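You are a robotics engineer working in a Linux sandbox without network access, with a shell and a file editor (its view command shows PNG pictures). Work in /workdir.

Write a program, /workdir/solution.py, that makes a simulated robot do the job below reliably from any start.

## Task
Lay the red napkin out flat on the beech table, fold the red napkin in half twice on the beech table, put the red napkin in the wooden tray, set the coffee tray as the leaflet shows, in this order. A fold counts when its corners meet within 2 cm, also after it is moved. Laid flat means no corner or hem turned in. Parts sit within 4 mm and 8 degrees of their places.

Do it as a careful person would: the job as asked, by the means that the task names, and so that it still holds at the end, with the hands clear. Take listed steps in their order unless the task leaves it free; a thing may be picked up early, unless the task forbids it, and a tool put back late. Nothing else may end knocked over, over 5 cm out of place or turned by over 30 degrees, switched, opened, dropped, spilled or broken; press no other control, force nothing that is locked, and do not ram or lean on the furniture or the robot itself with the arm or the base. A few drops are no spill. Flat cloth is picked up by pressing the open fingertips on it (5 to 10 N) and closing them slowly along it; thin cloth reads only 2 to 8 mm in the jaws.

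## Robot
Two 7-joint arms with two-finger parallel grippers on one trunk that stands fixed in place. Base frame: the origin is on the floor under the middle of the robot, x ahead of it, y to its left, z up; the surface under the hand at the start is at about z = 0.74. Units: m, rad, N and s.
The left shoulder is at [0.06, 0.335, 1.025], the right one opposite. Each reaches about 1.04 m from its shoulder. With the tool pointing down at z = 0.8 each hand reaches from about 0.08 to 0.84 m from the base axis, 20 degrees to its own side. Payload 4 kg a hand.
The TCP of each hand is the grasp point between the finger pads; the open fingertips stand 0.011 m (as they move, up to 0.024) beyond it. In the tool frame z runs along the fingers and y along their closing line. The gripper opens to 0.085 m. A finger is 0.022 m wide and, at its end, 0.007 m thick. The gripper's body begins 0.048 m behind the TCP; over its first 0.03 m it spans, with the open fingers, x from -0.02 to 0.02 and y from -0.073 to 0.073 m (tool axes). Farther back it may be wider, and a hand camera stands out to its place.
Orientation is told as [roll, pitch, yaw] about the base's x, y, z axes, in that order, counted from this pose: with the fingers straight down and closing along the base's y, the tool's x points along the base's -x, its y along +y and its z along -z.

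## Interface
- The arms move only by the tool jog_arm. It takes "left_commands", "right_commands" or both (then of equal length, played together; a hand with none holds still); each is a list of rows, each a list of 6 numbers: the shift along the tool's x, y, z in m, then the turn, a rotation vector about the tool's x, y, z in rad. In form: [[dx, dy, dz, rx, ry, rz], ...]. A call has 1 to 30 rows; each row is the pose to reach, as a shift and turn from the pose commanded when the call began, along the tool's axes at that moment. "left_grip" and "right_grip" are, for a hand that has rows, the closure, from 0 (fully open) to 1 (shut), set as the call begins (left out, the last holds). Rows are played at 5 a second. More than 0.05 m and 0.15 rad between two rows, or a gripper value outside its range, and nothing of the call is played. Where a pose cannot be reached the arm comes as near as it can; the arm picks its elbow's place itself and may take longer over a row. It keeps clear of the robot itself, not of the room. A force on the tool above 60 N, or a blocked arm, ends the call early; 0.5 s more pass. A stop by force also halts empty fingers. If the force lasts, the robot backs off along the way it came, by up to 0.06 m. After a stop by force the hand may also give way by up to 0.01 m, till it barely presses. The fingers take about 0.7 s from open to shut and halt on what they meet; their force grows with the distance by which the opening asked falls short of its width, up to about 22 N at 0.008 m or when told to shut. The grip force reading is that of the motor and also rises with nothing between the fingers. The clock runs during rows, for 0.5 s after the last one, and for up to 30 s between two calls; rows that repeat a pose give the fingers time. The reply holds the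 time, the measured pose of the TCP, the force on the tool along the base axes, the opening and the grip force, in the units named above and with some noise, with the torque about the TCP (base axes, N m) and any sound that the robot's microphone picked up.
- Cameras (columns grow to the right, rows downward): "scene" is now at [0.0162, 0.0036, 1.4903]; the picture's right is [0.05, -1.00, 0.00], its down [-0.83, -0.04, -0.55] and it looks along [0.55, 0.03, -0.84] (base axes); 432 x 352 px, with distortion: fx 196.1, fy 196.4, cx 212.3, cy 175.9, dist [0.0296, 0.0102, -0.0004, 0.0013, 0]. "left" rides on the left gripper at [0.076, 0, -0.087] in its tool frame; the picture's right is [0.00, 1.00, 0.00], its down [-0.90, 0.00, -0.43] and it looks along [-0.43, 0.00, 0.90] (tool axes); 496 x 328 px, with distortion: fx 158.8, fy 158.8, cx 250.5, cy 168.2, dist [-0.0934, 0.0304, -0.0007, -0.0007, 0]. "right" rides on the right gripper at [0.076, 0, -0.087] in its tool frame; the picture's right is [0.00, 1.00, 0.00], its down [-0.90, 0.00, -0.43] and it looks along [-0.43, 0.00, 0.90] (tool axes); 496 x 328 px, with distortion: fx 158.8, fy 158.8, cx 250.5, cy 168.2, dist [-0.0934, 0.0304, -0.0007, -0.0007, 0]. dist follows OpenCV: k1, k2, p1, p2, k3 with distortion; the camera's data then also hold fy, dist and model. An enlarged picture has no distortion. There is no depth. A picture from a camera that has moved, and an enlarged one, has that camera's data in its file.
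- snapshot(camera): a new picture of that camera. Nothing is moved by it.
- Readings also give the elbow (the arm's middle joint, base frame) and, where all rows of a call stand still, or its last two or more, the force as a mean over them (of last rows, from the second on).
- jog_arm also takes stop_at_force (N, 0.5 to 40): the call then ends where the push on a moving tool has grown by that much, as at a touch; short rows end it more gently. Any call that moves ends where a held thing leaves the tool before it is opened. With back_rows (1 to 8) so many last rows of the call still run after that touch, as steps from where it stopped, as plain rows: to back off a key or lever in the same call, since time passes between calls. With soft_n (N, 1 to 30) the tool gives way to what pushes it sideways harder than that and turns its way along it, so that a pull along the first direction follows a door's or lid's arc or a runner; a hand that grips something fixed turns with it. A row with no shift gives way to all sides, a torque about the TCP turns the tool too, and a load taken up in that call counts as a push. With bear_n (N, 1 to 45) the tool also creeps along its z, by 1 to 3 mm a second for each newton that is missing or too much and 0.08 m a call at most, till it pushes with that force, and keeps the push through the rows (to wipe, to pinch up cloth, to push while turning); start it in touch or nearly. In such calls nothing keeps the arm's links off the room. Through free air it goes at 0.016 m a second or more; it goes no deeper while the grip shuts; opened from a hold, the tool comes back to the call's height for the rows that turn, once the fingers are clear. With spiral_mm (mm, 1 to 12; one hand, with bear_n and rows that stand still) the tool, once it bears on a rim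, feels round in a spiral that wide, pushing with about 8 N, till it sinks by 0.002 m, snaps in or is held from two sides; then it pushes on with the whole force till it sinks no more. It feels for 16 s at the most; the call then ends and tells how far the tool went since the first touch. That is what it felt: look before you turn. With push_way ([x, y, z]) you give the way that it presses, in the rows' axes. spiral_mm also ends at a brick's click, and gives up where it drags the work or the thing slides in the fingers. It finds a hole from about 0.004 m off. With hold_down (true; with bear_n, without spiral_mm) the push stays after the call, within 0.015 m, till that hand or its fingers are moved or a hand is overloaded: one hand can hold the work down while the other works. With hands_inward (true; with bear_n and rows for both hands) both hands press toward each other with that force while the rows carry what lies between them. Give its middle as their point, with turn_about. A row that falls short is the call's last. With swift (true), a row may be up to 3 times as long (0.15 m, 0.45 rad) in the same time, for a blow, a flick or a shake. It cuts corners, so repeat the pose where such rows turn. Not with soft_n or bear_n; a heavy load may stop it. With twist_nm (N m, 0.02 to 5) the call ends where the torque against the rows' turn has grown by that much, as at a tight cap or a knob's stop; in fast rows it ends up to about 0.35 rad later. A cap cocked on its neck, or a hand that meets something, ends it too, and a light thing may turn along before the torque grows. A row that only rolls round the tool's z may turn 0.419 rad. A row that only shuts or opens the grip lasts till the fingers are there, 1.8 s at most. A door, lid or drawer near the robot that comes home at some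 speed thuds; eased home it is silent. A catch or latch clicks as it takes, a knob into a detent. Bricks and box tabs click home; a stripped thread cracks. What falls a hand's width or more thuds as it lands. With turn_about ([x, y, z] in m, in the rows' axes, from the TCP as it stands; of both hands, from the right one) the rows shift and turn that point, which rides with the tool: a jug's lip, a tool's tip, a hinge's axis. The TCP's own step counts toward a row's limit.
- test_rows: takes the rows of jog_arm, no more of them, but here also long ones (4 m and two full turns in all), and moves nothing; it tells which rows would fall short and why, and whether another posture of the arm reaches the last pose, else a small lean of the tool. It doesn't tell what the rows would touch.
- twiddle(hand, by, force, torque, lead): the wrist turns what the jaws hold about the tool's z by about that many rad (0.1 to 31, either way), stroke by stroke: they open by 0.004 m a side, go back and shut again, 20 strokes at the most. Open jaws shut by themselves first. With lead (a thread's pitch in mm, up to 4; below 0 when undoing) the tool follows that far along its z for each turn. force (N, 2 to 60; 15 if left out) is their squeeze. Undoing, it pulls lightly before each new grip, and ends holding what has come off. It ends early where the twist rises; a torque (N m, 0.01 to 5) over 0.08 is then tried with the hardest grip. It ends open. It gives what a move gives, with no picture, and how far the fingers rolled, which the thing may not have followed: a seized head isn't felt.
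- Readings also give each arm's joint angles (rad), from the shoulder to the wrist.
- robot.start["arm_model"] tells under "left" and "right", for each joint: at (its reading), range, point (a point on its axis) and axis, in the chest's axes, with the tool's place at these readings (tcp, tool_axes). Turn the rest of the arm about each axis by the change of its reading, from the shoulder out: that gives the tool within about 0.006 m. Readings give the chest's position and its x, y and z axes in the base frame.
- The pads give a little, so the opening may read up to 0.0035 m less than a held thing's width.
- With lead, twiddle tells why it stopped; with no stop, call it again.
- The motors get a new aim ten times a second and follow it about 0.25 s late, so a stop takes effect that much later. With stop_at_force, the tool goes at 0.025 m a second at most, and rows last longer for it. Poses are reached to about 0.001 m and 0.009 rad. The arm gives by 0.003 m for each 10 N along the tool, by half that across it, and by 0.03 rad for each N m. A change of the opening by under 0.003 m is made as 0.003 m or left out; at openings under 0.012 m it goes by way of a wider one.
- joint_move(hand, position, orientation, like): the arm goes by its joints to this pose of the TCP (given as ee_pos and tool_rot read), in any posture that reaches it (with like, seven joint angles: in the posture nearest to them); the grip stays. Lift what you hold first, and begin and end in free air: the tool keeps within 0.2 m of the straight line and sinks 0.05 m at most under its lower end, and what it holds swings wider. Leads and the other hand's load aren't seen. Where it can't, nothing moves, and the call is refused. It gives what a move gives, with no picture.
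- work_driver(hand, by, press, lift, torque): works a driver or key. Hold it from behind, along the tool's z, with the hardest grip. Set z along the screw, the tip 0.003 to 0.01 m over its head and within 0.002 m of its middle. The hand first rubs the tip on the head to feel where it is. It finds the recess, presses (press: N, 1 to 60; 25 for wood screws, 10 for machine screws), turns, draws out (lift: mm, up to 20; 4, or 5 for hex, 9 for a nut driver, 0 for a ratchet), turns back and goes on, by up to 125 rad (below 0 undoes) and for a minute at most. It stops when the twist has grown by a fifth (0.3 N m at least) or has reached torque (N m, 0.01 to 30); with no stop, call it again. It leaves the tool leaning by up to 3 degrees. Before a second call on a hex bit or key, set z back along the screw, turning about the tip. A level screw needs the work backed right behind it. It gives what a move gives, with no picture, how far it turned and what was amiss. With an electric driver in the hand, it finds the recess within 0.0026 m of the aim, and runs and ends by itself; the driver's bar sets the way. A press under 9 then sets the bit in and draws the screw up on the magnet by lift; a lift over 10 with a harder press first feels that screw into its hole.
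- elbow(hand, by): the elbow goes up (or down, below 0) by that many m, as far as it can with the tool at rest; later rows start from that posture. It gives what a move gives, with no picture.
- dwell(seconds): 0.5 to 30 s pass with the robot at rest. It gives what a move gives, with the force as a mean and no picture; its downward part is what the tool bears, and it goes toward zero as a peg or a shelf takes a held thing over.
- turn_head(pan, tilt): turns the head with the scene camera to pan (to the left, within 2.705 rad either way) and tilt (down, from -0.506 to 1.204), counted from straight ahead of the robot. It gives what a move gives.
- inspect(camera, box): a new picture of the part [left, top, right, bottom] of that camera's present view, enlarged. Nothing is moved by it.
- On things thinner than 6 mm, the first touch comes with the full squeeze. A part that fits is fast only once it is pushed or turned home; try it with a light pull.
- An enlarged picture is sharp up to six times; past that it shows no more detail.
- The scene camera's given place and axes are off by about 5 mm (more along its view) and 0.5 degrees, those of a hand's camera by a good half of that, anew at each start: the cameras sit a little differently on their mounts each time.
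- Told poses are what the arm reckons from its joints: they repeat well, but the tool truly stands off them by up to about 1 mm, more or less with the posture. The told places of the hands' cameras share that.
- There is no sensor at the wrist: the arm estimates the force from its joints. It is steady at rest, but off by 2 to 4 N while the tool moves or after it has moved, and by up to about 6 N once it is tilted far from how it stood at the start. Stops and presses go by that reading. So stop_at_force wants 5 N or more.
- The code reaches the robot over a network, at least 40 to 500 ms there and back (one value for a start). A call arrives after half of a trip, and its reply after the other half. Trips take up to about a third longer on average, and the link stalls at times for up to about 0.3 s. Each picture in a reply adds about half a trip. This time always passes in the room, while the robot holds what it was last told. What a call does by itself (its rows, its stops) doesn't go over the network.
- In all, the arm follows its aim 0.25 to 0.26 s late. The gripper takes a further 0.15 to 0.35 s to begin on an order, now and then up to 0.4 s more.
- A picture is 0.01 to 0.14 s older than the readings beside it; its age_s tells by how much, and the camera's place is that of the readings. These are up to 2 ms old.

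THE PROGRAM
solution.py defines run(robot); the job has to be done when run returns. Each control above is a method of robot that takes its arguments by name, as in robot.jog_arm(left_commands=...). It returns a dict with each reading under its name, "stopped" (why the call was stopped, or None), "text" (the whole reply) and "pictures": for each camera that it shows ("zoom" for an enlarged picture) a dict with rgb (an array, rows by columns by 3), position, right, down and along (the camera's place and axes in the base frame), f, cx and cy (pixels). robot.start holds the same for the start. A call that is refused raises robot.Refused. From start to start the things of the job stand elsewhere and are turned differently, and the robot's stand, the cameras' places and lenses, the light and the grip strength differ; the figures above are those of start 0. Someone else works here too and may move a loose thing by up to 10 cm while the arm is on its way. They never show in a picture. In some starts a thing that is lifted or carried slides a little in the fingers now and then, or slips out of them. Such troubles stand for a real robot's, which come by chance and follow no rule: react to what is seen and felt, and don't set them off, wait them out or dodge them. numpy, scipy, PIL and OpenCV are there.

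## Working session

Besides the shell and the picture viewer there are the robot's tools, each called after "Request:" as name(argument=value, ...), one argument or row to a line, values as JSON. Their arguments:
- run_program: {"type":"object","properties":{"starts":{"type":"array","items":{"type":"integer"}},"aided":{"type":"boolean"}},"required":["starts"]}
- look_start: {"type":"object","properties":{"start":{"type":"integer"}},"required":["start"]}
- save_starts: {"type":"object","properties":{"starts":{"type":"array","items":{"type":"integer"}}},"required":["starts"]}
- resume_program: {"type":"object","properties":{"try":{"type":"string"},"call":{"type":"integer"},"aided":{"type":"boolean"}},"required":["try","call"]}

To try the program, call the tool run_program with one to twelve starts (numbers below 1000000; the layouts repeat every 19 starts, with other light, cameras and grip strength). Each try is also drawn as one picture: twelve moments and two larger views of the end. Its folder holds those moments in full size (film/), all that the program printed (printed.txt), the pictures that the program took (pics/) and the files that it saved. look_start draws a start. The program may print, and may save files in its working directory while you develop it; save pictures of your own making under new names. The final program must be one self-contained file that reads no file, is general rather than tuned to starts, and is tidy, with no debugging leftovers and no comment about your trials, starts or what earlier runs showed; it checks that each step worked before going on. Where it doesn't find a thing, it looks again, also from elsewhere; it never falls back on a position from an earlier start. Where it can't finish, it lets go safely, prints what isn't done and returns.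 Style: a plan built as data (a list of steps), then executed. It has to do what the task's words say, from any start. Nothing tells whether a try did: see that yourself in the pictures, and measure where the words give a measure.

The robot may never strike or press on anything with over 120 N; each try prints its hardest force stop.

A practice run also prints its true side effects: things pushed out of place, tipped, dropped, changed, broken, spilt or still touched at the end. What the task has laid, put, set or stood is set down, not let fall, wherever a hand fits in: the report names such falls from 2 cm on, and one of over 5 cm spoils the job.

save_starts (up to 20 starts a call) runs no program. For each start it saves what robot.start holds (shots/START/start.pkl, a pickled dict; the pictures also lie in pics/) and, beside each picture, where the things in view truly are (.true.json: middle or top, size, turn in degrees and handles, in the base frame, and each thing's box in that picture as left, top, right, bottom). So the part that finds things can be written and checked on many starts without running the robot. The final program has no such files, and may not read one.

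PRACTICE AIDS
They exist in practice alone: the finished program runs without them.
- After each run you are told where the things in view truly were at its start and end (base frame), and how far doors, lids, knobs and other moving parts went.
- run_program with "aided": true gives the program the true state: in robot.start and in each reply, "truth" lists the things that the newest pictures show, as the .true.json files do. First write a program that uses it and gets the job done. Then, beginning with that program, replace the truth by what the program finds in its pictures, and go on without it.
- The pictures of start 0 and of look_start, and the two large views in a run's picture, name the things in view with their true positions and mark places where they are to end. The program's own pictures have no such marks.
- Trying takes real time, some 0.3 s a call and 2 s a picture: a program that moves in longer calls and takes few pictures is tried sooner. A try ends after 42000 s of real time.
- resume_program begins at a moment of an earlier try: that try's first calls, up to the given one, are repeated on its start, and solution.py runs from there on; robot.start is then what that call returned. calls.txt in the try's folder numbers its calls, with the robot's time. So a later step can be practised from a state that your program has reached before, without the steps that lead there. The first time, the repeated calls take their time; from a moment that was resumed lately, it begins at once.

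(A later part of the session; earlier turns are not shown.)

```bash
cd /workdir; cat src/30_clothvis.py src/35_job.py
```

```text
# ---------------------------------------------------------------- seeing the napkin

NAPKIN = 0.295
CHECK_PERIOD = 0.03425
STRIPE_WIDTH = 0.0145
FIRST_STRIPE = (0.006, 0.020)   # from a hem to the middle of its first red stripe: two hems of each kind


def stripes(distance, first):
    off = np.abs(wrap(distance - first, CHECK_PERIOD))
    return np.clip((STRIPE_WIDTH / 2 - off) / 0.004 + 0.5, 0, 1)


def gingham(across, along):
    """Redness of the check pattern where these two stripe profiles cross."""
    return (0.17 * np.add.outer(across, along) + 0.34 * np.outer(across, along)).astype(np.float32)


def cloth_tones(view):
    """The redness that shows the checks, and the tint that tells wood from cloth."""
    return (1 - np.exp(-view.red)).astype(np.float32), np.clip(view.yellow - 0.2 * view.red, -0.4, 0.8).astype(np.float32)


class Corner:
    """A true corner of the napkin, lying open on the table."""

    def __init__(self, xy, legs, kinds, score, index):
        self.xy, self.legs, self.score, self.index = xy, legs, score, index
        self.parity = sum(kinds) % 2    # neighbouring corners differ in this


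class Cloth:
    """The napkin's outline in a top view, with the hems and corners that its pattern confirms."""

    def __init__(self, view, allowed, tint_play=np.inf):
        self.view = view
        usable = view.seen & allowed
        self.redness, tint = cloth_tones(view)
        wood = (tint > np.percentile(tint[usable], 90) - 0.13) & usable
        wood_tint, wood_red = np.median(tint[wood]), np.median(view.red[wood])
        bright = view.rgb[..., 0] > 0.3 * np.median(view.rgb[..., 0][wood])
        checks = (view.red > wood_red + 0.4) & (tint < wood_tint - 0.1) & bright & usable
        whites = ndimage.maximum_filter(checks, 25) & (view.red < wood_red) & bright
        white_tint, pink_tint = np.percentile(tint[whites], (25, 75)) if whites.any() else (-1.0, -1.0)
        limit = min(wood_tint - np.clip(0.55 * (wood_tint - white_tint), 0.05, 0.125), pink_tint + tint_play)
        mask = (tint < limit) & (view.red > min(wood_red - 0.55, -0.1)) & bright & usable
        mask = ndimage.binary_opening(mask | checks, np.ones((3, 3)))
        labels, count = ndimage.label(mask)
        votes = np.bincount(labels[checks], minlength=count + 1)
        votes[0] = 0
        self.found = votes.max() * view.step ** 2 > 4e-5
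        if not self.found:
            return
        self.mask = ndimage.binary_fill_holes(labels == votes.argmax())
        self.area = self.mask.sum() * view.step ** 2
        self.middle = view.xy[self.mask].mean(axis=0)
        self._trace_outline(usable)
        self.hem = self._hem_scores() > 0.72
        self.corners = self._find_corners()

    def _trace_outline(self, usable):
        """Outline points 1 mm apart, counterclockwise, with their inward normals."""
        contours = cv2.findContours(self.mask.astype(np.uint8), cv2.RETR_EXTERNAL, cv2.CHAIN_APPROX_NONE)[0]
        points = self.view.place(max(contours, key=len)[:, 0])
        points = ndimage.gaussian_filter1d(points, 1.0, axis=0, mode="wrap")
        if cv2.contourArea(points.astype(np.float32), True) < 0:
            points = points[::-1]
        points = np.vstack([points, points[:1]])
        run = np.concatenate([[0], np.cumsum(length(np.diff(points, axis=0)))])
        even = np.arange(0, run[-1], 0.001)
        self.outline = np.stack([np.interp(even, run, points[:, k]) for k in (0, 1)], axis=1)
        tangent = ndimage.gaussian_filter1d(self.outline, 6, axis=0, order=1, mode="wrap")
        self.normal = turned(tangent / length(tangent)[:, None], np.pi / 2)
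        self.cut = self.view.at(ndimage.binary_erosion(usable, iterations=3), self.outline) < 0.5

    def _hem_scores(self):
        """For each outline point, how well the pattern beside it fits a hem rather than a fold."""
        depth, along = np.arange(2, 31) * 0.001, np.arange(-18, 19) * 0.001
        strip = self.view.at(self.redness, self.outline[:, None] + self.normal[:, None] * depth[:, None])
        strip = np.pad(strip, ((18, 18), (0, 0)), mode="wrap")
        scores = [cv2.matchTemplate(strip, gingham(stripes(along, phase), stripes(depth, first)),
                                    cv2.TM_CCOEFF_NORMED)[:, 0]
                  for first in FIRST_STRIPE for phase in np.arange(16) * CHECK_PERIOD / 16]
        return np.where(self.cut, 0, np.max(scores, axis=0))

    def _find_corners(self):
        outline, count = self.outline, len(self.outline)
        ahead, behind = np.roll(outline, -15, axis=0) - outline, np.roll(outline, 15, axis=0) - outline
        angle = (np.arctan2(behind[:, 1], behind[:, 0]) - np.arctan2(ahead[:, 1], ahead[:, 0])) % (2 * np.pi)
        sharpest = (angle == ndimage.minimum_filter1d(angle, 21, mode="wrap")) & (angle < 2.2) & ~self.cut
        depth = np.arange(2, 36) * 0.001
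        corners = []
        for index in np.flatnonzero(sharpest):
            legs = []
            for sense in (1, -1):
                points = outline[(index + sense * np.arange(4, 28)) % count]
                axis = np.linalg.svd(points - points.mean(axis=0), full_matrices=False)[2][0]
                legs.append((points.mean(axis=0), axis * np.sign(axis @ (points[-1] - points[0]))))
            (a, u), (b, v) = legs
            if abs(u @ v) > 0.55:
                continue
            xy = a + u * np.linalg.solve(np.column_stack([u, -v]), b - a)[0]
            if length(xy - outline[index]) > 0.006:
                continue
            patch = self.view.at(self.redness, xy + depth[:, None, None] * u + depth[None, :, None] * v)
            score, kinds = max(
                (correlation(patch, gingham(stripes(depth, FIRST_STRIPE[i]), stripes(depth, FIRST_STRIPE[j]))), (i, j))
                for i in (0, 1) for j in (0, 1))
            if score > 0.72:
                corners.append(Corner(xy, (u, v), kinds, score, index))
        return corners

    def hem_runs(self):
        """Stretches of the outline that are one hem, as (first index, number of points)."""
        count = len(self.outline)
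        hem = ndimage.minimum_filter1d(ndimage.maximum_filter1d(self.hem, 25, mode="wrap"), 25, mode="wrap")
        for corner in self.corners:
            hem[(corner.index + np.arange(-30, 31)) % count] = True
        bend = np.sum(np.roll(self.normal, 9, axis=0) * np.roll(self.normal, -9, axis=0), axis=1)
        for corner in self.corners:
            bend[(corner.index + np.arange(-22, 23)) % count] = 1
        hem &= bend > 0.8
        hem[[corner.index for corner in self.corners]] = False
        starts = np.flatnonzero(hem & ~np.roll(hem, 1))
        return [(int(first), int(np.argmin(np.roll(hem, -first)))) for first in starts]

    def weave_at(self, xy):
        """The heading of the checks about these places, to within a quarter turn."""
        down, right = np.gradient(cv2.GaussianBlur(self.redness, (0, 0), 1.5))
        slope = down + 1j * right
        votes = slope ** 4 / (np.abs(slope) ** 2 + 1e-9) * ndimage.binary_erosion(self.mask, iterations=4)
        real, imaginary = (self.view.at(cv2.GaussianBlur(part, (0, 0), 12), xy) for part in (votes.real, votes.imag))
        return np.arctan2(imaginary, real) / 4

    def quadrangle(self):
        """The outline's four outermost points: far left, near left, near right and far right."""
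        yaw = wrap(np.radians(cv2.minAreaRect((1000 * self.outline).astype(np.float32))[2]), np.pi / 2)
        return self.outline[np.argmax(self.outline @ unit(yaw + np.pi / 4 + np.pi / 2 * np.arange(4)), axis=0)]

    def frame(self):
        """Where the lines through the outline's four sides meet: the corners, as they would be if none were turned in."""
        ends = np.roll(self.quadrangle(), -1, axis=0)
        lines = []
        for first, last in zip(self.quadrangle(), ends):
            along, aside = turned(self.outline - first, -heading(last - first)).T
            on_side = (np.abs(along / length(last - first) - 0.5) < 0.42) & (np.abs(aside) < 0.04)
            if on_side.sum() < 10:
                return self.quadrangle()
            vx, vy, x, y = cv2.fitLine((1000 * self.outline[on_side]).astype(np.float32), cv2.DIST_L1, 0, 0.01, 0.01).ravel()
            lines.append((-vy, vx, (vx * y - vy * x) / 1000))
        pairs = np.stack([lines, np.roll(lines, 1, axis=0)], axis=1).astype(float)
        return np.array([np.linalg.lstsq(pair[:, :2], pair[:, 2], rcond=None)[0] for pair in pairs])

    def sides(self):
        """The lengths of the frame's left, near, right and far sides."""
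        corners = self.frame()
        return length(np.roll(corners, -1, axis=0) - corners)

    def bulge(self):
        """How far the outline strays from the frame."""
        polygon = (1000 * self.frame()).astype(np.float32)
        return max(abs(cv2.pointPolygonTest(polygon, point, True)) for point in (1000 * self.outline[::4]).tolist()) / 1000

    def blunted(self):
        """By how much the outline falls short of each corner of the frame."""
        corners = self.frame()
        outward = corners - corners.mean(axis=0)
        outward /= length(outward)[:, None]
        return np.sum(corners * outward, axis=1) - (self.outline @ outward.T).max(axis=0)

    def edge_towards(self, xy, way):
        """Where a line from this place in this direction leaves the cloth."""
        ahead, aside = turned(self.outline - xy, -heading(way)).T
        return xy + way * ahead[np.abs(aside) < max(0.01, 2 * np.abs(aside).min())].max()

    def shift_to(self, view, xy):
        """How far the part about this place lies elsewhere in another top view, and how alike the two are."""
        patch = xy - np.moveaxis(np.mgrid[-40:41, -40:41], 0, -1) * view.step
        likeness = sum(weight * cv2.matchTemplate(theirs, self.view.at(ours, patch), cv2.TM_CCOEFF_NORMED)
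                       for weight, ours, theirs in zip((0.3, 0.7), cloth_tones(self.view), cloth_tones(view)))
        shifts = view.xy[40:-40, 40:-40] - xy
        best = np.unravel_index(np.argmax(likeness - 2 * (length(shifts) > CHECK_PERIOD / 2)), likeness.shape)
        return shifts[best], float(likeness[best])

    def first_stripe(self, edge, inward, depth):
        """How far in from this point the red stripes begin, to within a period, going by the checks at this depth."""
        steps = np.linspace(-CHECK_PERIOD, CHECK_PERIOD, 64, endpoint=False)
        patch = edge + (depth + steps)[:, None, None] * inward + 0.5 * steps[:, None] * turned(inward, np.pi / 2)
        wave = self.view.at(self.redness, patch).mean(axis=1) @ np.exp(2j * np.pi * (depth + steps) / CHECK_PERIOD)
        return float(np.angle(wave)) * CHECK_PERIOD / (2 * np.pi)

    def frame_corner(self, number):
        """This corner of the frame, and the directions of its two sides."""
        corner, after, _, before = np.roll(self.frame(), -number, axis=0)
        return corner, np.array([direction(after - corner), direction(before - corner)])

    def corner_stripes(self, number):
        """How far from this corner of the frame the red stripes begin, along each of its two sides."""
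        corner, legs = self.frame_corner(number)
        return np.array([self.first_stripe(corner + 0.04 * across, along, 0.04) for along, across in (legs, legs[::-1])])

    def evenness(self, number):
        """How well the checks near this corner of the frame fit those of one smooth layer."""
        (corner, legs), depth = self.frame_corner(number), np.arange(20, 72) * 0.001
        patch = self.view.at(self.redness, corner + depth[:, None, None] * legs[0] + depth[None, :, None] * legs[1])
        return correlation(patch, gingham(*(stripes(depth, first) for first in self.corner_stripes(number))))


# ---------------------------------------------------------------- getting ready, and the wooden tray

PARKED = {"left": pose((0.42, 0.40), 1.03, np.pi / 2), "right": pose((0.42, -0.42), 1.03, -np.pi / 2)}
RIM_MIDDLE = 0.1165      # from the wooden tray's centre
STRIP_WIDTH = 0.50       # the free strip wanted for spreading the napkin


def way_to_park(hand, tool):
    """Up first, and apart from the other hand before turning."""
    lifted = pose(tool[:2], max(tool[2], 0.90), tool[5])
    return [lifted, pose(0.65 * tool[:2] + 0.35 * PARKED[hand][:2], max(tool[2], 0.96), tool[5]), PARKED[hand]]


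class Job:
    """The robot and what it knows of the table."""

    def __init__(self, robot):
        self.rig = Rig(robot)
        self.room = None
        self.tray_shift = np.zeros(2)    # how far the robot itself has slid the wooden tray
        self.misses = 0                  # pinches in a row that did not get the napkin
        self.top_stripes = None          # where the stripes begin at the corner that the folds bring to the top
        self.chance = np.random.default_rng(0)
        self.parts = {}
        self.parts_set = []

    def park(self, hands=HANDS):
        """Raise these hands and take them to the sides, out of the scene camera's view and of each other's way."""
        rig = self.rig
        for _ in range(3):
            away = [hand for hand in hands if length(rig.aim[hand][:3] - PARKED[hand][:3]) > 0.03]
            if away:
                rig.dash({hand: way_to_park(hand, rig.aim[hand]) for hand in away})
            astray = [hand for hand in away if rig.wound_up(hand) or length(rig.aim[hand] - PARKED[hand]) > 0.1]
            if all([rig.repose(hand, shifted(PARKED[hand], 0.02)) for hand in astray]):
                return

    def strip_middle(self):
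        """The y at which the napkin is laid out."""
        right, left = self.room.free_sides()
        return float(np.clip(0.0, right + 0.21, max(left - 0.21, right + 0.21)))


def survey(job):
    """Bring the arms into their usual posture and find the things on the table."""
    rig = job.rig
    for hand in HANDS:
        if rig.wound_up(hand) or rig.reply[hand + "_joint angles"][6] < 0.9:
            rig.repose(hand, pose((0.45, 0.27 * SIDE[hand]), 1.05, 0.0))
    rig.level_head()
    rig.dash({"left": pose((0.42, 0.40), 1.08, np.pi / 2), "right": pose((0.42, -0.45), 1.08, -np.pi / 2)})
    for hand in HANDS:
        rig.gauge_by_fingers(hand)
    scene = rig.snapshot("scene")
    job.room = room = Room(scene)
    from_afar = room.things["wooden tray"]
    near = look_at_wooden_tray(job)
    offset = near.centre - from_afar.centre
    if length(offset) < 0.035:
        room.things["wooden tray"] = from_afar
        room.shift(offset)
        rig.camera_error["scene"][:3] = scene.axes @ at_height(offset, 0.0)
    room.things["wooden tray"] = near


def look_at_wooden_tray(job):
    for height in (1.06, 1.11):
        job.rig.dash({"left": pose(job.room.things["wooden tray"].centre + (0, 0.06), height, np.pi / 2)})
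        if job.room.find_again("wooden tray", job.rig.snapshot("left")):
            return job.room.things["wooden tray"]
    raise StepFailed("the wooden tray is not to be seen")


def slide_wooden_tray(job, shift):
    """Take the tray by the middle of its left rim and slide it, till it has been slid by this much in all."""
    rig, room = job.rig, job.room
    for _ in range(6):
        tray = room.things["wooden tray"]
        if length(shift - job.tray_shift) < 0.012:
            return
        outward = np.pi / 2 + wrap(tray.yaw, np.pi / 2)
        grip = pose(tray.centre + RIM_MIDDLE * unit(outward), 0.780, outward + np.pi / 2)
        rig.dash({"left": shifted(grip, 0.25)}, {"left": 0.045})
        if not room.find_again("wooden tray", rig.snapshot("left")):
            look_at_wooden_tray(job)
        if length(room.things["wooden tray"].centre - tray.centre) > 0.012:
            continue
        rig.move({"left": shifted(grip, 0.03)}, rest=1)
        if rig.move({"left": grip}, speed=0.025, stop_at_force=8):
            rig.stay(["left"], gap=0.0)
            if 0.002 < rig.gap("left") < 0.02:
                rig.move({"left": shifted(grip, xy=shift - job.tray_shift)}, speed=0.15, rest=1)
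                way = rig.aim["left"][:2] - grip[:2]
                job.tray_shift += way
                room.things["wooden tray"] = Box(tray.centre + way, tray.yaw, tray.size)
            rig.stay(["left"], gap=0.04)
        rig.move({"left": shifted(rig.aim["left"], 0.08)}, go_on=True)
        look_at_wooden_tray(job)
    raise StepFailed("the wooden tray would not slide")


def make_room(job):
    """Slide the wooden tray aside, as far as spreading the napkin needs."""
    room = job.room
    right, left = room.free_sides()
    way = min(STRIP_WIDTH - (left - right), room.left - 0.01 - room.things["wooden tray"].corners()[:, 1].max())
    if way > 0.03:
        slide_wooden_tray(job, job.tray_shift + (0, way))


def return_wooden_tray(job):
    slide_wooden_tray(job, np.zeros(2))
```

```bash
cd /workdir; cat src/40_handling.py
```

```text
# ---------------------------------------------------------------- handling the napkin

SHUT_TIP = fingertip(0.0)
TRAY_FLOOR_Z = 0.745
HELD_GAP = 0.001         # the jaws read less than this when they are empty
RIDGE_INSET = 0.016      # from a hem to a pinch whose ridge runs away from that hem
RIDGE_OFFSET = 0.0255    # from a hem to a pinch whose ridge runs along that hem

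# Discs that cover a hand seen from above: how far ahead of the TCP, how far aside, and the radius.
HAND_DISCS = np.array([(0, 0, 0.055), (-0.075, 0, 0.035), (0, 0.05, 0.022), (0, -0.05, 0.022)])


class Pinch:
    """A place to take the napkin by, and the heading of the ridge that the jaws raise there."""

    def __init__(self, spot, ridge, opening, lean=(0.0, 0.0)):
        self.spot, self.ridge, self.opening, self.lean = spot, ridge, opening, lean

    def tool(self, hand, height):
        """The pose with the open fingertips this high over the place."""
        z = TABLE_Z + height + fingertip(self.opening) - SHUT_TIP
        return within_reach(hand, fingertips_at(self.spot, z, self.ridge, self.lean))


def fingertips_at(xy, z, yaw, lean=(0.0, 0.0)):
    """The pose that brings the shut fingertips here, with the hand leaning over by this vector of angles."""
    ahead, aside = turned(lean, -yaw)
    tool = pose(xy, z, yaw, ahead, -aside)
    tool[:3] -= SHUT_TIP * axes_of(tool)[:, 2]
    return tool


def within_reach(hand, tool):
    """The pose, leaned about its fingertips if the arm's reach asks for it."""
    leaned = leaned_into_reach(hand, tool)
    leaned[:3] += SHUT_TIP * (axes_of(tool)[:, 2] - axes_of(leaned)[:, 2])
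    leaned[2] += 0.011 * abs(leaned[4] - tool[4])
    return leaned


def hand_discs(tool):
    return tool[:2] + turned(HAND_DISCS[:, :2], tool[5])


def awkwardness(room, hand, tool):
    """How ill a pose near the table suits an arm, and how near it comes to the leaflet."""
    x, y = hand_discs(tool).T
    return (3 * (not yaw_allowed(hand, tool)) + 60 * beyond_reach(hand, tool) + abs(tool[4])
            + 60 * max((x + HAND_DISCS[:, 2] - room.back(y)).max() - 0.015, 0))


def crowding(first, second):
    """By how much the two hands or their wrists would overlap."""
    radii = HAND_DISCS[:, 2]
    overlap = radii[:, None] + radii - length(hand_discs(first)[:, None] - hand_discs(second))
    return max(overlap.max(), 0.125 - length(wrist_of(first) - wrist_of(second)), 0)


def level_corners(low, high):
    return at_height([low, high, (low[0], high[1]), (high[0], low[1])], TABLE_Z)


def see_cloth(job, picture, low, high, in_tray=False):
    """What a picture shows of the napkin, either on the bare table or inside the wooden tray."""
    room, view = job.room, TopView(picture, low, high, z=(TRAY_FLOOR_Z if in_tray else TABLE_Z) + 0.002)
    if in_tray:
        return Cloth(view, room.things["wooden tray"].outside_by(view.xy) < -0.008, tint_play=0.05)
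    allowed = room.on_table(view.xy, 0.002) & (room.clearance(view.xy) > 0.004)
    return Cloth(view, allowed & (view.xy[..., 0] < room.back(view.xy[..., 1]) - 0.006))


def look_into_tray(job):
    tray = look_at_wooden_tray(job)
    picture = job.rig.enlarge("left", at_height(tray.corners(), TRAY_FLOOR_Z))
    return see_cloth(job, picture, tray.centre - 0.2, tray.centre + 0.2, in_tray=True)


def look_at_napkin(job):
    """The napkin as it lies between the trays, else anywhere on the table, else in the wooden tray."""
    room = job.room
    job.park()
    right, left = room.free_sides()
    for margin in (0.02, 0.3):
        low = (room.front - 0.01, right - margin)
        high = (max(room.back(right), room.back(left)), left + margin)
        cloth = see_cloth(job, job.rig.enlarge("scene", level_corners(low, high)), low, high)
        if cloth.found and cloth.area > 0.005:
            return cloth
    cloth = look_into_tray(job)
    if not cloth.found:
        raise StepFailed("the napkin is not to be seen")
    return cloth


def follow(job, waypoints, **options):
    """Lead the hands through these sets of poses, also if the cloth leaves one of them on the way."""
    return job.rig.move({hand: [tools[hand] for tools in waypoints] for hand in waypoints[0]}, go_on=True, **options)


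def holding(job, hands):
    return [hand for hand in hands if job.rig.gap(hand) > HELD_GAP]


def approach(job, cloth, pinches):
    """Hover over the pinches and correct them by the hands' own cameras. Tells whether the napkin is still there."""
    rig = job.rig
    hover = {hand: pinch.tool(hand, 0.105) for hand, pinch in pinches.items()}
    rig.dash({hand: [pose(0.7 * rig.aim[hand][:2] + 0.3 * tool[:2], 0.97, tool[5]), shifted(tool, 0.03), tool]
              for hand, tool in hover.items()}, {hand: pinch.opening for hand, pinch in pinches.items()})
    for hand, pinch in pinches.items():
        if length(rig.aim[hand][:3] - hover[hand][:3]) > 0.01:
            return False
        shift, likeness = cloth.shift_to(TopView(rig.snapshot(hand), pinch.spot - 0.07, pinch.spot + 0.07), pinch.spot)
        if likeness > 0.52:
            pinch.spot = pinch.spot + shift
        elif job.misses < 2:
            return False
    return True


def slack_for(pinches):
    """How far each hand goes toward the other before closing, so that the jaws need not stretch the cloth."""
    if len(pinches) == 1:
        return dict.fromkeys(pinches, np.zeros(2))
    line = direction(pinches["left"].spot - pinches["right"].spot)
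    return {hand: -SIDE[hand] * line * pinch.opening / 2 * abs(line @ unit(pinch.ridge + np.pi / 2))
            for hand, pinch in pinches.items()}


def press_and_close(job, pinches, force):
    rig, slack = job.rig, slack_for(pinches)
    rig.move({hand: pinch.tool(hand, 0.005) for hand, pinch in pinches.items()}, speed=0.14)
    rig.move({hand: [rig.aim[hand]] * 3 + [shifted(rig.aim[hand], xy=slack[hand])] for hand in pinches},
             speed=0.04, bear_n=force)
    rig.stay(pinches, gap=0.0, rows=4, bear_n=force)


def take(job, cloth, pinches, force=7):
    """Pinch the napkin at these places. Tells whether every hand holds it; if not, none is left on it."""
    if approach(job, cloth, pinches):
        press_and_close(job, pinches, force)
        if len(holding(job, pinches)) == len(pinches):
            job.misses = 0
            return True
        let_go(job, {hand: pinch.opening for hand, pinch in pinches.items()},
               {hand: -slack for hand, slack in slack_for(pinches).items()})
    job.misses += 1
    return False


def let_go(job, openings, sweeps):
    """Open the fingers while they rest on the cloth and sweep it, which smooths the pinched ridge out again."""
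    rig = job.rig
    rig.stay(openings, rows=2, bear_n=4)
    rig.move({hand: shifted(rig.aim[hand], xy=sweeps[hand]) for hand in openings}, openings,
             speed=0.04, rest=2, go_on=True, bear_n=4)
    rig.move({hand: shifted(rig.aim[hand], 0.06) for hand in openings}, speed=0.15, go_on=True)
```

```bash
cd /workdir; cat src/42_flatten.py
```

```text
# ---------------------------------------------------------------- laying the napkin flat

HANG_Z = 1.075           # of the fingertips, with the napkin hanging clear of the table
TUCK = 0.010             # an outline that falls this far short of a corner has that corner turned in
SPREADS = 30


class Hold(Pinch):
    """A pinch on the outline, with the way from there into the cloth, the hems it lies on and the corner it is."""

    def __init__(self, spot, ridge, opening, inward, worth, hems=(), corner=None):
        super().__init__(spot, ridge, opening)
        self.inward, self.worth, self.hems, self.corner = direction(inward), worth, set(hems) - {-1}, corner

    def with_yaw(self, yaw):
        hold = copy.copy(self)
        hold.ridge = yaw
        return hold


def corner_holds(corner, wider, hems=()):
    return [Hold(corner.xy + RIDGE_INSET * along + (RIDGE_OFFSET + wider / 2) * across, heading(along), 0.04 + wider,
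                 along + across, 2 * corner.score - 0.7, hems, corner) for along, across in (corner.legs, corner.legs[::-1])]


def holds_on(job, cloth):
    """The places at which the napkin can be taken. Each miss makes the jaws open wider."""
    room, outline, normal, count = job.room, cloth.outline, cloth.normal, len(cloth.outline)
    wider = 0.008 * min(job.misses, 2)
    hem_at = np.full(count, -1)
    for number, (first, size) in enumerate(cloth.hem_runs()):
        hem_at[(first + np.arange(size)) % count] = number if size > 30 else -1
    holds = [hold for corner in cloth.corners
             for hold in corner_holds(corner, wider, hem_at[[corner.index - 5, (corner.index + 5) % count]])]
    inward = np.roll(outline, 22, axis=0) + np.roll(outline, -22, axis=0) - 2 * outline
    sharpness = np.sum(inward * normal, axis=1) / 0.044
    tips = (sharpness == ndimage.maximum_filter1d(sharpness, 25, mode="wrap")) & (sharpness > 0.4)
    inward = inward * (sharpness > 0)[:, None] + 0.01 * normal
    spots = outline + 0.025 * inward / length(inward)[:, None]
    weave = cloth.weave_at(spots)
    for i in np.flatnonzero((tips | (np.arange(count) % 14 == 0)) & ~cloth.cut):
        if any(length(corner.xy - outline[i]) < 0.04 for corner in cloth.corners):
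            continue
        if hem_at[i] >= 0 and sharpness[i] < 0.2:
            holds.append(Hold(outline[i] + RIDGE_INSET * normal[i], heading(normal[i]), 0.05 + wider, normal[i], 0.45,
                              [hem_at[i]]))
        else:
            holds += [Hold(spots[i], weave[i] + quarter, 0.05 + wider, inward[i], 0.7 * sharpness[i] * tips[i])
                      for quarter in (0, np.pi / 2)]

    def free(hold):
        fingers = hold.spot + np.outer((1, -1), unit(hold.ridge + np.pi / 2)) * (hold.opening / 2 + 0.004)
        off_rim = np.abs(room.things["wooden tray"].outside_by(fingers) + 0.005).min() > 0.02
        return (room.on_table(fingers, 0.008).all() and room.clearance(fingers, but="wooden tray").min() > 0.02
                and off_rim and cloth.view.at(cloth.mask, hold.spot) > 0.5)

    return [hold for hold in holds if free(hold)]


def neighbouring_corners(first, second):
    return bool(first.corner and second.corner and first.corner.parity != second.corner.parity
                and min(first.corner.score, second.corner.score) > 0.77 and length(first.spot - second.spot) < 0.30)


def promise(first, second, last_hem):
    """How well the napkin is likely to open when it hangs from these two holds."""
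    line = first.spot - second.spot
    span, worth = length(line), first.worth + second.worth
    if span < 0.15:
        return -np.inf
    worth += sum(0.4 * abs(unit(hold.ridge) @ line) / span for hold in (first, second) if hold.corner)
    if last_hem is not None and max(abs(hold.spot[0] - last_hem) for hold in (first, second)) < 0.065:
        worth -= 3
    if neighbouring_corners(first, second):
        return worth + 3
    if first.hems & second.hems:
        return worth + 0.2 + 7 * span
    return worth - 8 * max(span - 0.24, 0) - 2 * bool(first.corner and second.corner)


class Spread:
    """One go at spreading the napkin: lift it, pull it taut between the hands, and draw it over the table.

    The hands lay it forward (way 1) or backward (way -1), whichever leaves the held hem leading, unless it is
    to be turned over.
    """

    def __init__(self, job, holds, turn_over=False):
        self.job, self.y, self.turn_over = job, job.strip_middle(), turn_over
        room = job.room
        far = min(room.back(self.y + 0.17), room.back(self.y - 0.17))
        self.turn, self.way, self.span, self.widest, self.by_hem = 0.0, 1, 0.0, 0.0, False
        if len(holds) == 2:
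            left, right = holds["left"], holds["right"]
            line = left.spot - right.spot
            self.turn = wrap(np.pi / 2 - heading(line))
            self.span = length(line) - sum(length(slack) for slack in slack_for(holds).values())
            self.widest = min(0.35, 2 * min(abs(side - self.y) for side in room.free_sides()) - 0.13)
            self.by_hem = neighbouring_corners(left, right) or bool(left.hems & right.hems)
            if self.by_hem and not turn_over and turned(left.inward + right.inward, self.turn)[0] > 0:
                self.way = -1
            if neighbouring_corners(left, right):
                self.widest = NAPKIN - sum(RIDGE_INSET if abs(unit(hold.ridge) @ direction(line)) > 0.707
                                           else RIDGE_OFFSET + hold.opening / 2 for hold in (left, right))
        self.end = min(far - 0.09, room.front + 0.29) if self.way > 0 else room.front + 0.07
        self.start = room.front + 0.03 if self.way > 0 else min(self.end + 0.33, far - 0.015)
        choices = [self._wrist_choices(hand, hold) for hand, hold in holds.items()]
        self.cost, best = min(((self._cost(choice), choice) for choice in itertools.product(*choices)),
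                              key=lambda option: option[0])
        self.holds = {hand: hold for hand, (_, hold, _) in zip(holds, best)}
        self.last_yaws = {hand: yaw for hand, (_, _, yaw) in zip(holds, best)}

    def _wrist_choices(self, hand, hold):
        """The best ways to turn a wrist: what each costs, the hold with its yaw, and the yaw at the end."""
        room, choices = self.job.room, []
        middle = middle_yaw(hand, hold.spot)
        nearest = middle + wrap(hold.ridge - middle, np.pi)
        for yaw in (nearest, nearest - np.sign(nearest - middle) * np.pi):
            first = awkwardness(room, hand, hold.with_yaw(yaw).tool(hand, 0.0))
            below = np.floor((yaw + self.turn) / (np.pi / 2))
            for last_yaw in np.pi / 2 * (below + np.arange(*((0, 2) if self.span else (-1, 3)))):
                last = fingertips_at((self.end, self.y + SIDE[hand] * self.span / 2), TABLE_Z, last_yaw)
                twist = abs(last_yaw - yaw - self.turn) * (1.5 if self.by_hem else 0.25)
                trailing = self.way * turned(hold.inward, last_yaw - yaw)[0] * (-1 if self.turn_over else 1)
                cost = first + awkwardness(room, hand, within_reach(hand, last)) + twist + 0.8 * max(trailing, 0)
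                choices.append((cost + 0.02 * abs(SIDE[hand] * yaw - 1.6), hold.with_yaw(yaw), last_yaw))
        return choices

    def _cost(self, choice):
        cost = sum(part[0] for part in choice)
        if len(choice) == 1:
            return cost
        holds = {hand: hold for hand, (_, hold, _) in zip(HANDS, choice)}
        slack = slack_for(holds)
        down = [shifted(hold.tool(hand, 0.0), xy=slack[hand]) for hand, hold in holds.items()]
        pairs = [down, [shifted(tool, xy=0.2 * (PARKED[hand][:2] - tool[:2])) for hand, tool in zip(HANDS, down)],
                 [pose((0, SIDE[hand] * self.span / 2), 1, yaw) for hand, (_, _, yaw) in zip(HANDS, choice)]]
        return (cost + 100 * max(crowding(*pair) for pair in pairs) + 4 * max(abs(self.turn) - 1.65, 0)
                + 0.08 * abs(self.turn) + 0.3 * (self.way < 0))

    def _poses(self, hands, middle, z, span, part=1.0):
        """The hands about this middle, with this part of their turn done."""
        line = unit(np.pi / 2 - (1 - part) * self.turn)
        yaws = {hand: (1 - part) * self.holds[hand].ridge + part * self.last_yaws[hand] for hand in hands}
        return {hand: within_reach(hand, fingertips_at(middle + SIDE[hand] * line * span / 2, z, yaws[hand]))
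                for hand in hands}

    def _tips(self, hands):
        rig = self.job.rig
        tips = np.array([(rig.aim[hand][:3] + SHUT_TIP * axes_of(rig.aim[hand])[:, 2])[:2] for hand in hands])
        return tips.mean(axis=0), length(tips[0] - tips[-1])

    def run(self, cloth):
        """Tells whether all the hands held the napkin to the end."""
        job, rig = self.job, self.job.rig
        if not take(job, cloth, self.holds):
            return False
        hands = list(self.holds)
        taken, span = self._tips(hands)
        above = np.array([self.start, self.y])
        follow(job, [self._poses(hands, taken + part * (above - taken), z, span, part)
                     for part, z in ((0, 0.80), (0.25, 0.90), (0.5, 0.98), (0.75, 1.04), (1, HANG_Z))])
        if len(holding(job, hands)) == 2 and self.widest > span + 0.004:
            taut = not rig.move(self._poses(hands, above, HANG_Z, self.widest), stop_at_force=5)
            span = self._tips(hands)[1] - 0.01 * taut
        held = holding(job, hands)
        if len(held) == 1 < len(hands):
            job.park(set(hands) - set(held))
            span = 0.0
        if held:
            self._lay(held, span)
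        return held == hands

    def _lay(self, hands, span):
        """Lay the napkin down behind the hands: drawn over the table's front edge, or lowered toward the robot."""
        front, start, end, way = self.job.room.front, self.start, self.end, self.way
        if way > 0:
            path = [(front - 0.025, 1.035), (front - 0.025, 0.915), (front + 0.11, 0.80)]
        else:
            path = [(start + part * (end - start), z) for part, z in ((0, 1.035), (0.2, 0.985), (0.5, 0.90), (0.8, 0.815))]
        path += [(end + 0.008 * way, 0.772), (end, TABLE_Z + 0.004)]
        follow(self.job, [self._poses(hands, np.array([x, self.y]), z, span) for x, z in path], speed=0.18)
        sweeps = {}
        for hand in hands:
            outward, across = np.array([way, SIDE[hand] * (span > 0)]), unit(self.last_yaws[hand] + np.pi / 2)
            sweeps[hand] = outward * (0.015, 0.004) + across * (across @ outward) * self.holds[hand].opening / 2
        let_go(self.job, {hand: self.holds[hand].opening + 0.004 for hand in hands}, sweeps)


def plan_spread(job, cloth, last_hem, one_handed):
    """The most promising way to lift the napkin that also suits the arms."""
    holds = holds_on(job, cloth)
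    if not holds:
        raise StepFailed("no part of the napkin lies free")
    for hold in holds:
        hold.worth += job.chance.normal(0, 0.06 + 0.15 * job.misses)
    pairs = [(promise(*pair, last_hem), pair) for pair in itertools.combinations(holds, 2) if not one_handed]
    best, best_value = None, -1.0
    for value, pair in sorted(pairs, key=lambda option: -option[0])[:80]:
        for left, right in (pair, pair[::-1]):
            if value > best_value and left.spot[1] > right.spot[1] - 0.06:
                spread = Spread(job, {"left": left, "right": right})
                if value - spread.cost > best_value and spread.cost < 2:
                    best, best_value = spread, value - spread.cost
    if best:
        return best
    singles = sorted(holds, key=lambda hold: -hold.worth - 4 * length(hold.spot - cloth.middle))[:6]
    spreads = [(hold, Spread(job, {hand: hold})) for hold in singles for hand in HANDS]
    return min(spreads, key=lambda option: option[1].cost + 0.1 * singles.index(option[0]))[1]


def plan_turning_over(job, cloth):
    """A lay that turns the napkin over, so that its most blunted corner comes to lie near, with the tuck on top."""
    frame = cloth.frame()
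    legs = [[direction(frame[(k + step) % 4] - frame[k]) for step in (1, -1)] for k in range(4)]
    holds = [corner_holds(Corner(frame[k], legs[k], (k, 0), 1.0, 0), 0.0) for k in range(4)]
    spreads = [Spread(job, {"left": left, "right": right}, turn_over=True)
               for k in range(4) if np.argmax(cloth.blunted()) not in (k, (k + 1) % 4)
               for left, right in itertools.product(holds[k], holds[(k + 1) % 4]) if left.spot[1] > right.spot[1] - 0.06]
    return min(spreads, key=lambda spread: spread.cost)


def stroke_corners(job, cloth, pairs, stretch):
    """Run the shut fingertips out over these pairs of corners, which turns them back out, and then pull them apart."""
    rig, frame = job.rig, cloth.frame()
    for pair in pairs:
        corners = dict(zip(HANDS, frame[list(pair)]))
        outward = {hand: direction(corner - frame.mean(axis=0)) for hand, corner in corners.items()}
        ends = {hand: Pinch(corners[hand] - 0.014 * outward[hand], SIDE[hand] * np.pi / 2, 0.0) for hand in HANDS}
        if not approach(job, cloth, ends):
            job.misses += 1
            return
        job.misses = 0
        first, last = ({hand: shifted(end.tool(hand, 0.004), xy=-back * outward[hand]) for hand, end in ends.items()}
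                       for back in (0.041, 0.0))
        follow(job, [{hand: shifted(tool, 0.025) for hand, tool in first.items()}])
        follow(job, [first, last], speed=0.06)
        if stretch:
            pull = np.clip((NAPKIN * np.sqrt(2) - length(corners["left"] - corners["right"])) / 2, 0, 0.015) + 0.004
            rig.move({hand: [last[hand]] * 3 + [shifted(last[hand], xy=pull * outward[hand])] for hand in HANDS},
                     speed=0.04, rest=1, bear_n=5)
        rig.move({hand: shifted(rig.aim[hand], 0.08) for hand in HANDS}, speed=0.15)


def is_whole_square(cloth, slack):
    """Whether the outline is the whole napkin, with no hem turned in."""
    return (cloth.area > (0.965 - 3 * slack) * NAPKIN ** 2 and cloth.sides().min() > 0.282 - slack
            and cloth.bulge() < 0.012 + slack / 2 and cloth.hem.mean() > 0.8 - 2 * slack)


def flatten(job):
    """Spread the napkin again and again, each time by the best places that show, and smooth it, till it lies flat."""
    areas, last_hem, smoothed, eased = [], None, 0, 0.0
    for _ in range(SPREADS):
        cloth = look_at_napkin(job)
        if smoothed and is_whole_square(cloth, eased) and cloth.blunted().max() < TUCK:
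            return
        if smoothed < 2 and is_whole_square(cloth, 0.012 if smoothed else 0.03):
            stroke_corners(job, cloth, [(0, 2), (1, 3)], stretch=True)
            smoothed, eased = smoothed + 1, min(eased + 0.002, 0.008)
            continue
        if smoothed and is_whole_square(cloth, 0.02) and cloth.blunted().max() > TUCK:
            spread = plan_turning_over(job, cloth)
        else:
            areas += [cloth.area] * (not job.misses)
            stuck = len(areas) > 3 and max(areas[-3:]) < 0.58 * NAPKIN ** 2
            spread = plan_spread(job, cloth, last_hem, one_handed=stuck or job.misses > 3)
        if len(spread.holds) == 1:
            areas.clear()
        if spread.run(cloth):
            last_hem = spread.end if spread.by_hem else None
            if spread.turn_over:
                stroke_corners(job, look_at_napkin(job), [(1, 2)], stretch=False)
        smoothed = 0
    raise StepFailed("the napkin would not lie flat")
```

```bash
cd /workdir; cat src/45_fold.py src/90_plan.py
```

```text
# ---------------------------------------------------------------- folding the napkin and putting it away

FORWARD = np.array([1.0, 0.0])
PAGE_DEPTH = 0.046       # from the hem to the fingertips that hold it for the second fold
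PAGE_ASIDE = 0.005       # from that hem's middle toward the loose corners
PAGE_SHORT = 0.003       # the top layer is laid this much short, as the layer under it comes out longer
TOW_DEPTH = 0.056        # from the folded napkin's corner to the fingertips that tow it
OUTER_LAYER = 0.291      # the lengths of the top and the bottom layer together
TRIES = 4

# The fingertips' way in the second fold: how far past the crease as a part of their first distance from it, the
# height, and how far the hand leans ahead.
FOLD_ARC = [(-1.0, 0.775, 0.0), (-0.75, 0.812, 0.0), (-0.4, 0.832, 0.1), (0.0, 0.838, 0.25), (0.4, 0.828, 0.45),
            (0.8, 0.795, 0.62), (1.05, 0.758, 0.82)]
PIN_DEPTH = 0.103        # from its hem to where the turned half is watched and then pinned
PIN_LEAN = 0.65
FINGER_THICKNESS = 0.007


def is_rectangle(cloth, size, slack):
    """Whether the outline is a rectangle of this depth and width."""
    return cloth.found and np.abs(cloth.sides() - np.tile(size, 2)).max() < slack and cloth.bulge() < slack


def shortfall(stripes_now, stripes_before):
    """How far the top layer's hem lies inside the outline, going by how far its stripes have moved in."""
    return wrap(stripes_now - stripes_before - 0.01, CHECK_PERIOD) + 0.01


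def corner_spread(job, cloth, number):
    """How far apart the four loose corners lie, at this corner of the twice folded napkin's outline.

    The stripes tell the top one, the outline the one that stands out most, and the sides' lengths those hidden below.
    """
    corner, legs = cloth.frame_corner(number)
    top = shortfall(cloth.corner_stripes(number), job.top_stripes)
    near = cloth.outline[length(cloth.outline - corner) < 0.04]
    outermost = ((near - corner) @ legs.T).min(axis=0, initial=0.0)
    hem_side, crease_side = cloth.sides()[[number, number - 1]]
    hidden = np.array([hem_side - NAPKIN / 2 - top[0], 2 * crease_side - top[1] - OUTER_LAYER])
    return length(np.ptp([top, outermost, np.maximum(hidden, 0)], axis=0))


def corners_meet(job, cloth, where):
    """Whether the napkin lies smoothly folded in four, with its loose corners together near this place."""
    return (is_rectangle(cloth, (NAPKIN / 2, NAPKIN / 2), 0.016) and min(map(cloth.evenness, range(4))) > 0.6
            and corner_spread(job, cloth, np.argmin(length(cloth.frame() - where))) < 0.017)


def side_middles(cloth):
    """The middles of a rectangular outline's left and right edges, and the direction from the right one to the left."""
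    frame = cloth.frame()
    left, right = frame[:2].mean(axis=0), frame[2:].mean(axis=0)
    line = direction(left - right)
    return cloth.edge_towards(left, line), cloth.edge_towards(right, -line), line


def views_of(job, size):
    """The napkin as it shows at each try at taking it, for as long as it is a rectangle of this size."""
    for _ in range(TRIES):
        cloth = look_at_napkin(job)
        if not is_rectangle(cloth, size, 0.025):
            raise StepFailed("the napkin has lost its shape")
        yield cloth
    raise StepFailed("the napkin could not be picked up")


def fold_once(job):
    """Lift the napkin by the middles of its side hems, so that it hangs folded, and draw it onto the table."""
    rig, front = job.rig, job.room.front
    y = min(job.strip_middle() + 0.03, job.room.free_sides()[1] - 0.19)
    for cloth in views_of(job, (NAPKIN, NAPKIN)):
        left, right, line = side_middles(cloth)
        pinches = {hand: Pinch(edge - SIDE[hand] * RIDGE_INSET * line, heading(line) - np.pi * (hand == "right"),
                               0.042 + 0.004 * job.misses) for hand, edge in zip(HANDS, (left, right))}
        if take(job, cloth, pinches):
            break
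    job.top_stripes = cloth.corner_stripes(0)
    span = length(pinches["left"].spot - pinches["right"].spot)
    path = [{hand: fingertips_at(pinch.spot, 0.92, pinch.ridge) for hand, pinch in pinches.items()}]
    path += [{hand: fingertips_at((front + x, y + SIDE[hand] * span / 2), z, SIDE[hand] * np.pi / 2, 0.5 * FORWARD)
              for hand in HANDS} for x, z in ((-0.03, 0.92), (-0.03, 0.81), (0.06, 0.77), (0.225, 0.751))]
    follow(job, path, speed=0.15, rest=1)
    rig.stay(HANDS, gap=0.02, rows=2)
    follow(job, [{hand: shifted(rig.aim[hand], up, ahead * FORWARD) for hand in HANDS}
                 for ahead, up in ((0.03, 0.0), (0.045, 0.07))], speed=0.1)
    if not is_rectangle(look_at_napkin(job), (NAPKIN / 2, NAPKIN), 0.017):
        raise StepFailed("the first fold is not true")


def scoop(job, hand, cloth, edge, outward, depth):
    """Take all layers at this point of an edge. Returns where the fingertips hold them, or None.

    One finger holds the layers down, this far in, while the other, on the table, pushes them all up against it.
    """
    rig, opening = job.rig, depth + 0.008
    pinch = Pinch(edge - (depth - opening / 2) * outward, across_yaw(hand, outward), opening, 0.05 * outward)
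    if approach(job, cloth, {hand: pinch}):
        rig.move({hand: pinch.tool(hand, 0.005)}, speed=0.12)
        rig.stay([hand], rows=5, bear_n=8)
        for gap in opening * np.array([2, 1, 0]) / 3:
            rig.move({hand: shifted(rig.aim[hand], xy=-opening / 6 * outward)}, {hand: gap}, speed=0.02, bear_n=8)
        if holding(job, [hand]):
            job.misses = 0
            return pinch.spot - opening / 2 * outward
        let_go(job, {hand: opening}, {hand: opening / 2 * outward})
    job.misses += 1
    return None


def across_yaw(hand, line):
    """The yaw at which a hand's jaws close along this line, which runs about sideways."""
    return SIDE[hand] * np.pi + wrap(heading(line) + np.pi / 2, np.pi)


def lead(job, hand, tools, **options):
    follow(job, [{hand: within_reach(hand, tool)} for tool in tools], **options)


def draw_page_home(job, hem, way, first_stripe):
    """Watch the turned half's stripes from above, and draw it on till its hem will come to lie on the hem below.

    Returns the middle of the hem below.
    """
    rig, forward = job.rig, turned(way, np.pi / 2)
    rig.dash({"left": pose(hem - 0.165 * way, 1.03, heading(-way))}, {"left": FULL_GAP})
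    low, high = hem - (0.13, 0.06), hem + (0.13, 0.2)
    for look in range(2):
        cloth = see_cloth(job, rig.enlarge("left", level_corners(low, high)), low, high)
        if not cloth.found:
            break
        if look == 0:
            ends = [cloth.edge_towards(hem + aside * forward, way) for aside in (-0.064, 0.008, 0.021, 0.034, 0.047, 0.06)]
            hem = hem + way * np.clip(np.percentile((ends - hem) @ way, 25), -0.02, 0.02)
        short = shortfall(cloth.first_stripe(hem - PAGE_ASIDE * forward, -way, PIN_DEPTH), first_stripe) - PAGE_SHORT
        if abs(short) < 0.003:
            break
        rig.move({"right": shifted(rig.aim["right"], xy=np.clip(short, -0.01, 0.02) * way)}, speed=0.05, rest=1, go_on=True)
    return hem


def fold_again(job):
    """Scoop up the folded strip's left end and turn it over like a page. The other hand pins it while the jaws let go."""
    rig = job.rig
    for cloth in views_of(job, (NAPKIN / 2, NAPKIN)):
        left, right, line = side_middles(cloth)
        way, nearer, radius = -line, turned(line, np.pi / 2), length(left - right) / 2 - PAGE_DEPTH
        tips = scoop(job, "right", cloth, cloth.edge_towards(left + PAGE_ASIDE * nearer, line), line, PAGE_DEPTH)
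        if tips is not None:
            break
    lead(job, "right", [fingertips_at(tips + (1 + part) * radius * way, z, across_yaw("right", way), lean * way)
                        for part, z, lean in FOLD_ARC], speed=0.12, rest=1)
    hem = tips + (2 * radius + PAGE_DEPTH) * way - PAGE_ASIDE * nearer
    hem = draw_page_home(job, hem, way, cloth.first_stripe(left + PAGE_ASIDE * nearer, way, PIN_DEPTH))
    pin = fingertips_at(hem - PIN_DEPTH * way + PAGE_ASIDE * nearer, TABLE_Z + 0.002 + FINGER_THICKNESS * np.sin(PIN_LEAN),
                        across_yaw("left", way), PIN_LEAN * line)
    rig.dash({"left": [shifted(pin, 0.16, 0.02 * line), shifted(pin, 0.055)]}, {"left": 0.0})
    lead(job, "left", [shifted(pin, 0.012)], speed=0.1)
    lead(job, "left", [pin], speed=0.025, rest=1)
    lean = FOLD_ARC[-1][2]
    for gap in (0.025, 0.05):
        rig.move({"right": shifted(rig.aim["right"], 0.0125 * np.sin(lean), -0.0125 * np.cos(lean) * way)}, {"right": gap},
                 speed=0.03, go_on=True)
    lead(job, "right", [shifted(rig.aim["right"], up, on * way) for up, on in ((0.003, 0.04), (0.06, 0.05))], speed=0.08)
    follow(job, [{hand: shifted(rig.aim[hand], 0.07) for hand in HANDS}], speed=0.1)
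    if not corners_meet(job, look_at_napkin(job), hem + NAPKIN / 4 * nearer):
        raise StepFailed("the second fold is not true")


def put_away(job):
    """Scoop the folded napkin up by the corner where all its layers join, and tow it over the rim into the wooden tray."""
    rig, tray = job.rig, look_at_wooden_tray(job)
    for cloth in views_of(job, (NAPKIN / 2, NAPKIN / 2)):
        joined, _, loose, _ = cloth.frame()
        outward = direction(joined - loose)
        tips = scoop(job, "left", cloth, cloth.edge_towards(joined, outward), outward, TOW_DEPTH)
        if tips is not None:
            break
    straight = heading(tray.centre - tips)
    way = unit(straight + np.clip(wrap(tray.yaw + np.pi / 4 - straight, np.pi / 2), -0.3, 0.3))
    end, yaw = tray.centre + (NAPKIN / np.sqrt(8) - TOW_DEPTH + 0.004) * way, across_yaw("left", way)
    path = [fingertips_at(tips + 0.03 * outward, 0.78, across_yaw("left", outward))]
    path += [fingertips_at(end - back * way, z, yaw)
             for back, z in ((0.24, 0.795), (0.1, 0.795), (0.04, 0.777), (0.0, TRAY_FLOOR_Z + 0.011))]
    lead(job, "left", path, speed=0.1, spin=0.5, rest=1)
    for gap in TOW_DEPTH * np.array([1, 2, 3]) / 3:
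        rig.move({"left": shifted(rig.aim["left"], xy=TOW_DEPTH / 6 * way)}, {"left": gap}, speed=0.025, go_on=True)
    rig.move({"left": shifted(rig.aim["left"], 0.06)}, speed=0.12, go_on=True)
    if not corners_meet(job, look_into_tray(job), tray.centre - 0.1 * way):
        raise StepFailed("the napkin does not lie folded in the wooden tray")


# ---------------------------------------------------------------- the plan

FRESH_STARTS = 5         # how often the napkin is laid flat anew after a fold has come out wrong

# For each step: what it is to do, the function that does and checks it, its arguments, and the step to go back to.
Step = collections.namedtuple("Step", "aim action arguments go_back_to", defaults=((), None))
LAY_FLAT = Step("lay the napkin out flat", flatten)
RETURN_TRAY = Step("slide the wooden tray back to its place", return_wooden_tray)
PLAN = [
    Step("find the things on the table", survey),
    Step("make room for the napkin", make_room),
    LAY_FLAT,
    Step("fold the napkin in half", fold_once, go_back_to=LAY_FLAT),
    Step("fold the napkin in half again", fold_again, go_back_to=LAY_FLAT),
    Step("put the napkin in the wooden tray", put_away, go_back_to=LAY_FLAT),
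    RETURN_TRAY,
    Step("find the rings on the coffee tray", gauge_camera),
    Step("stand the saucer on its ring", set_part, ["saucer"]),
    Step("stand the cup on the saucer, handle to the right", set_part, ["cup"]),
    Step("stand the tumbler on its ring", set_part, ["tumbler"]),
    Step("stand the sweet dish on its ring", set_part, ["dish"]),
    Step("put the lid on the dish", set_part, ["lid"]),
    Step("stand the bottle on its ring, label to the front", set_part, ["bottle"]),
    Step("take the hands clear", Job.park),
]


def let_go_safely(job):
    """Lower whatever a hand still holds till it rests, open that hand, and take both hands clear."""
    rig = job.rig
    for hand in holding(job, HANDS):
        if rig.reply[hand + "_grasp_force"] > 5:
            rig.move({hand: shifted(rig.aim[hand], TABLE_Z + 0.03 - rig.aim[hand][2])}, speed=0.025, stop_at_force=6)
            rig.stay([hand], gap=rig.gap(hand) + 0.02)
    job.park()


def work_through(job, plan):
    """Do the steps in turn. Returns those that are not done."""
    index, fresh_starts = 0, 0
    while index < len(plan):
        step = plan[index]
        try:
            step.action(job, *step.arguments)
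            print(f"{job.rig.reply['time']:.0f} s, done: {step.aim}")
            index += 1
        except (StepFailed, job.rig.robot.Refused) as trouble:
            print(f"{job.rig.reply['time']:.0f} s, could not {step.aim}: {trouble}")
            let_go_safely(job)
            if step.go_back_to is None or fresh_starts == FRESH_STARTS:
                break
            index, fresh_starts = plan.index(step.go_back_to), fresh_starts + 1
    return plan[index:]


def run(robot):
    job = Job(robot)
    not_done = work_through(job, PLAN)
    if RETURN_TRAY in not_done[1:] and job.tray_shift.any() and not work_through(job, [RETURN_TRAY, PLAN[-1]]):
        not_done.remove(RETURN_TRAY)
    if not_done:
        print("Not done: " + "; ".join(step.aim for step in not_done))
```

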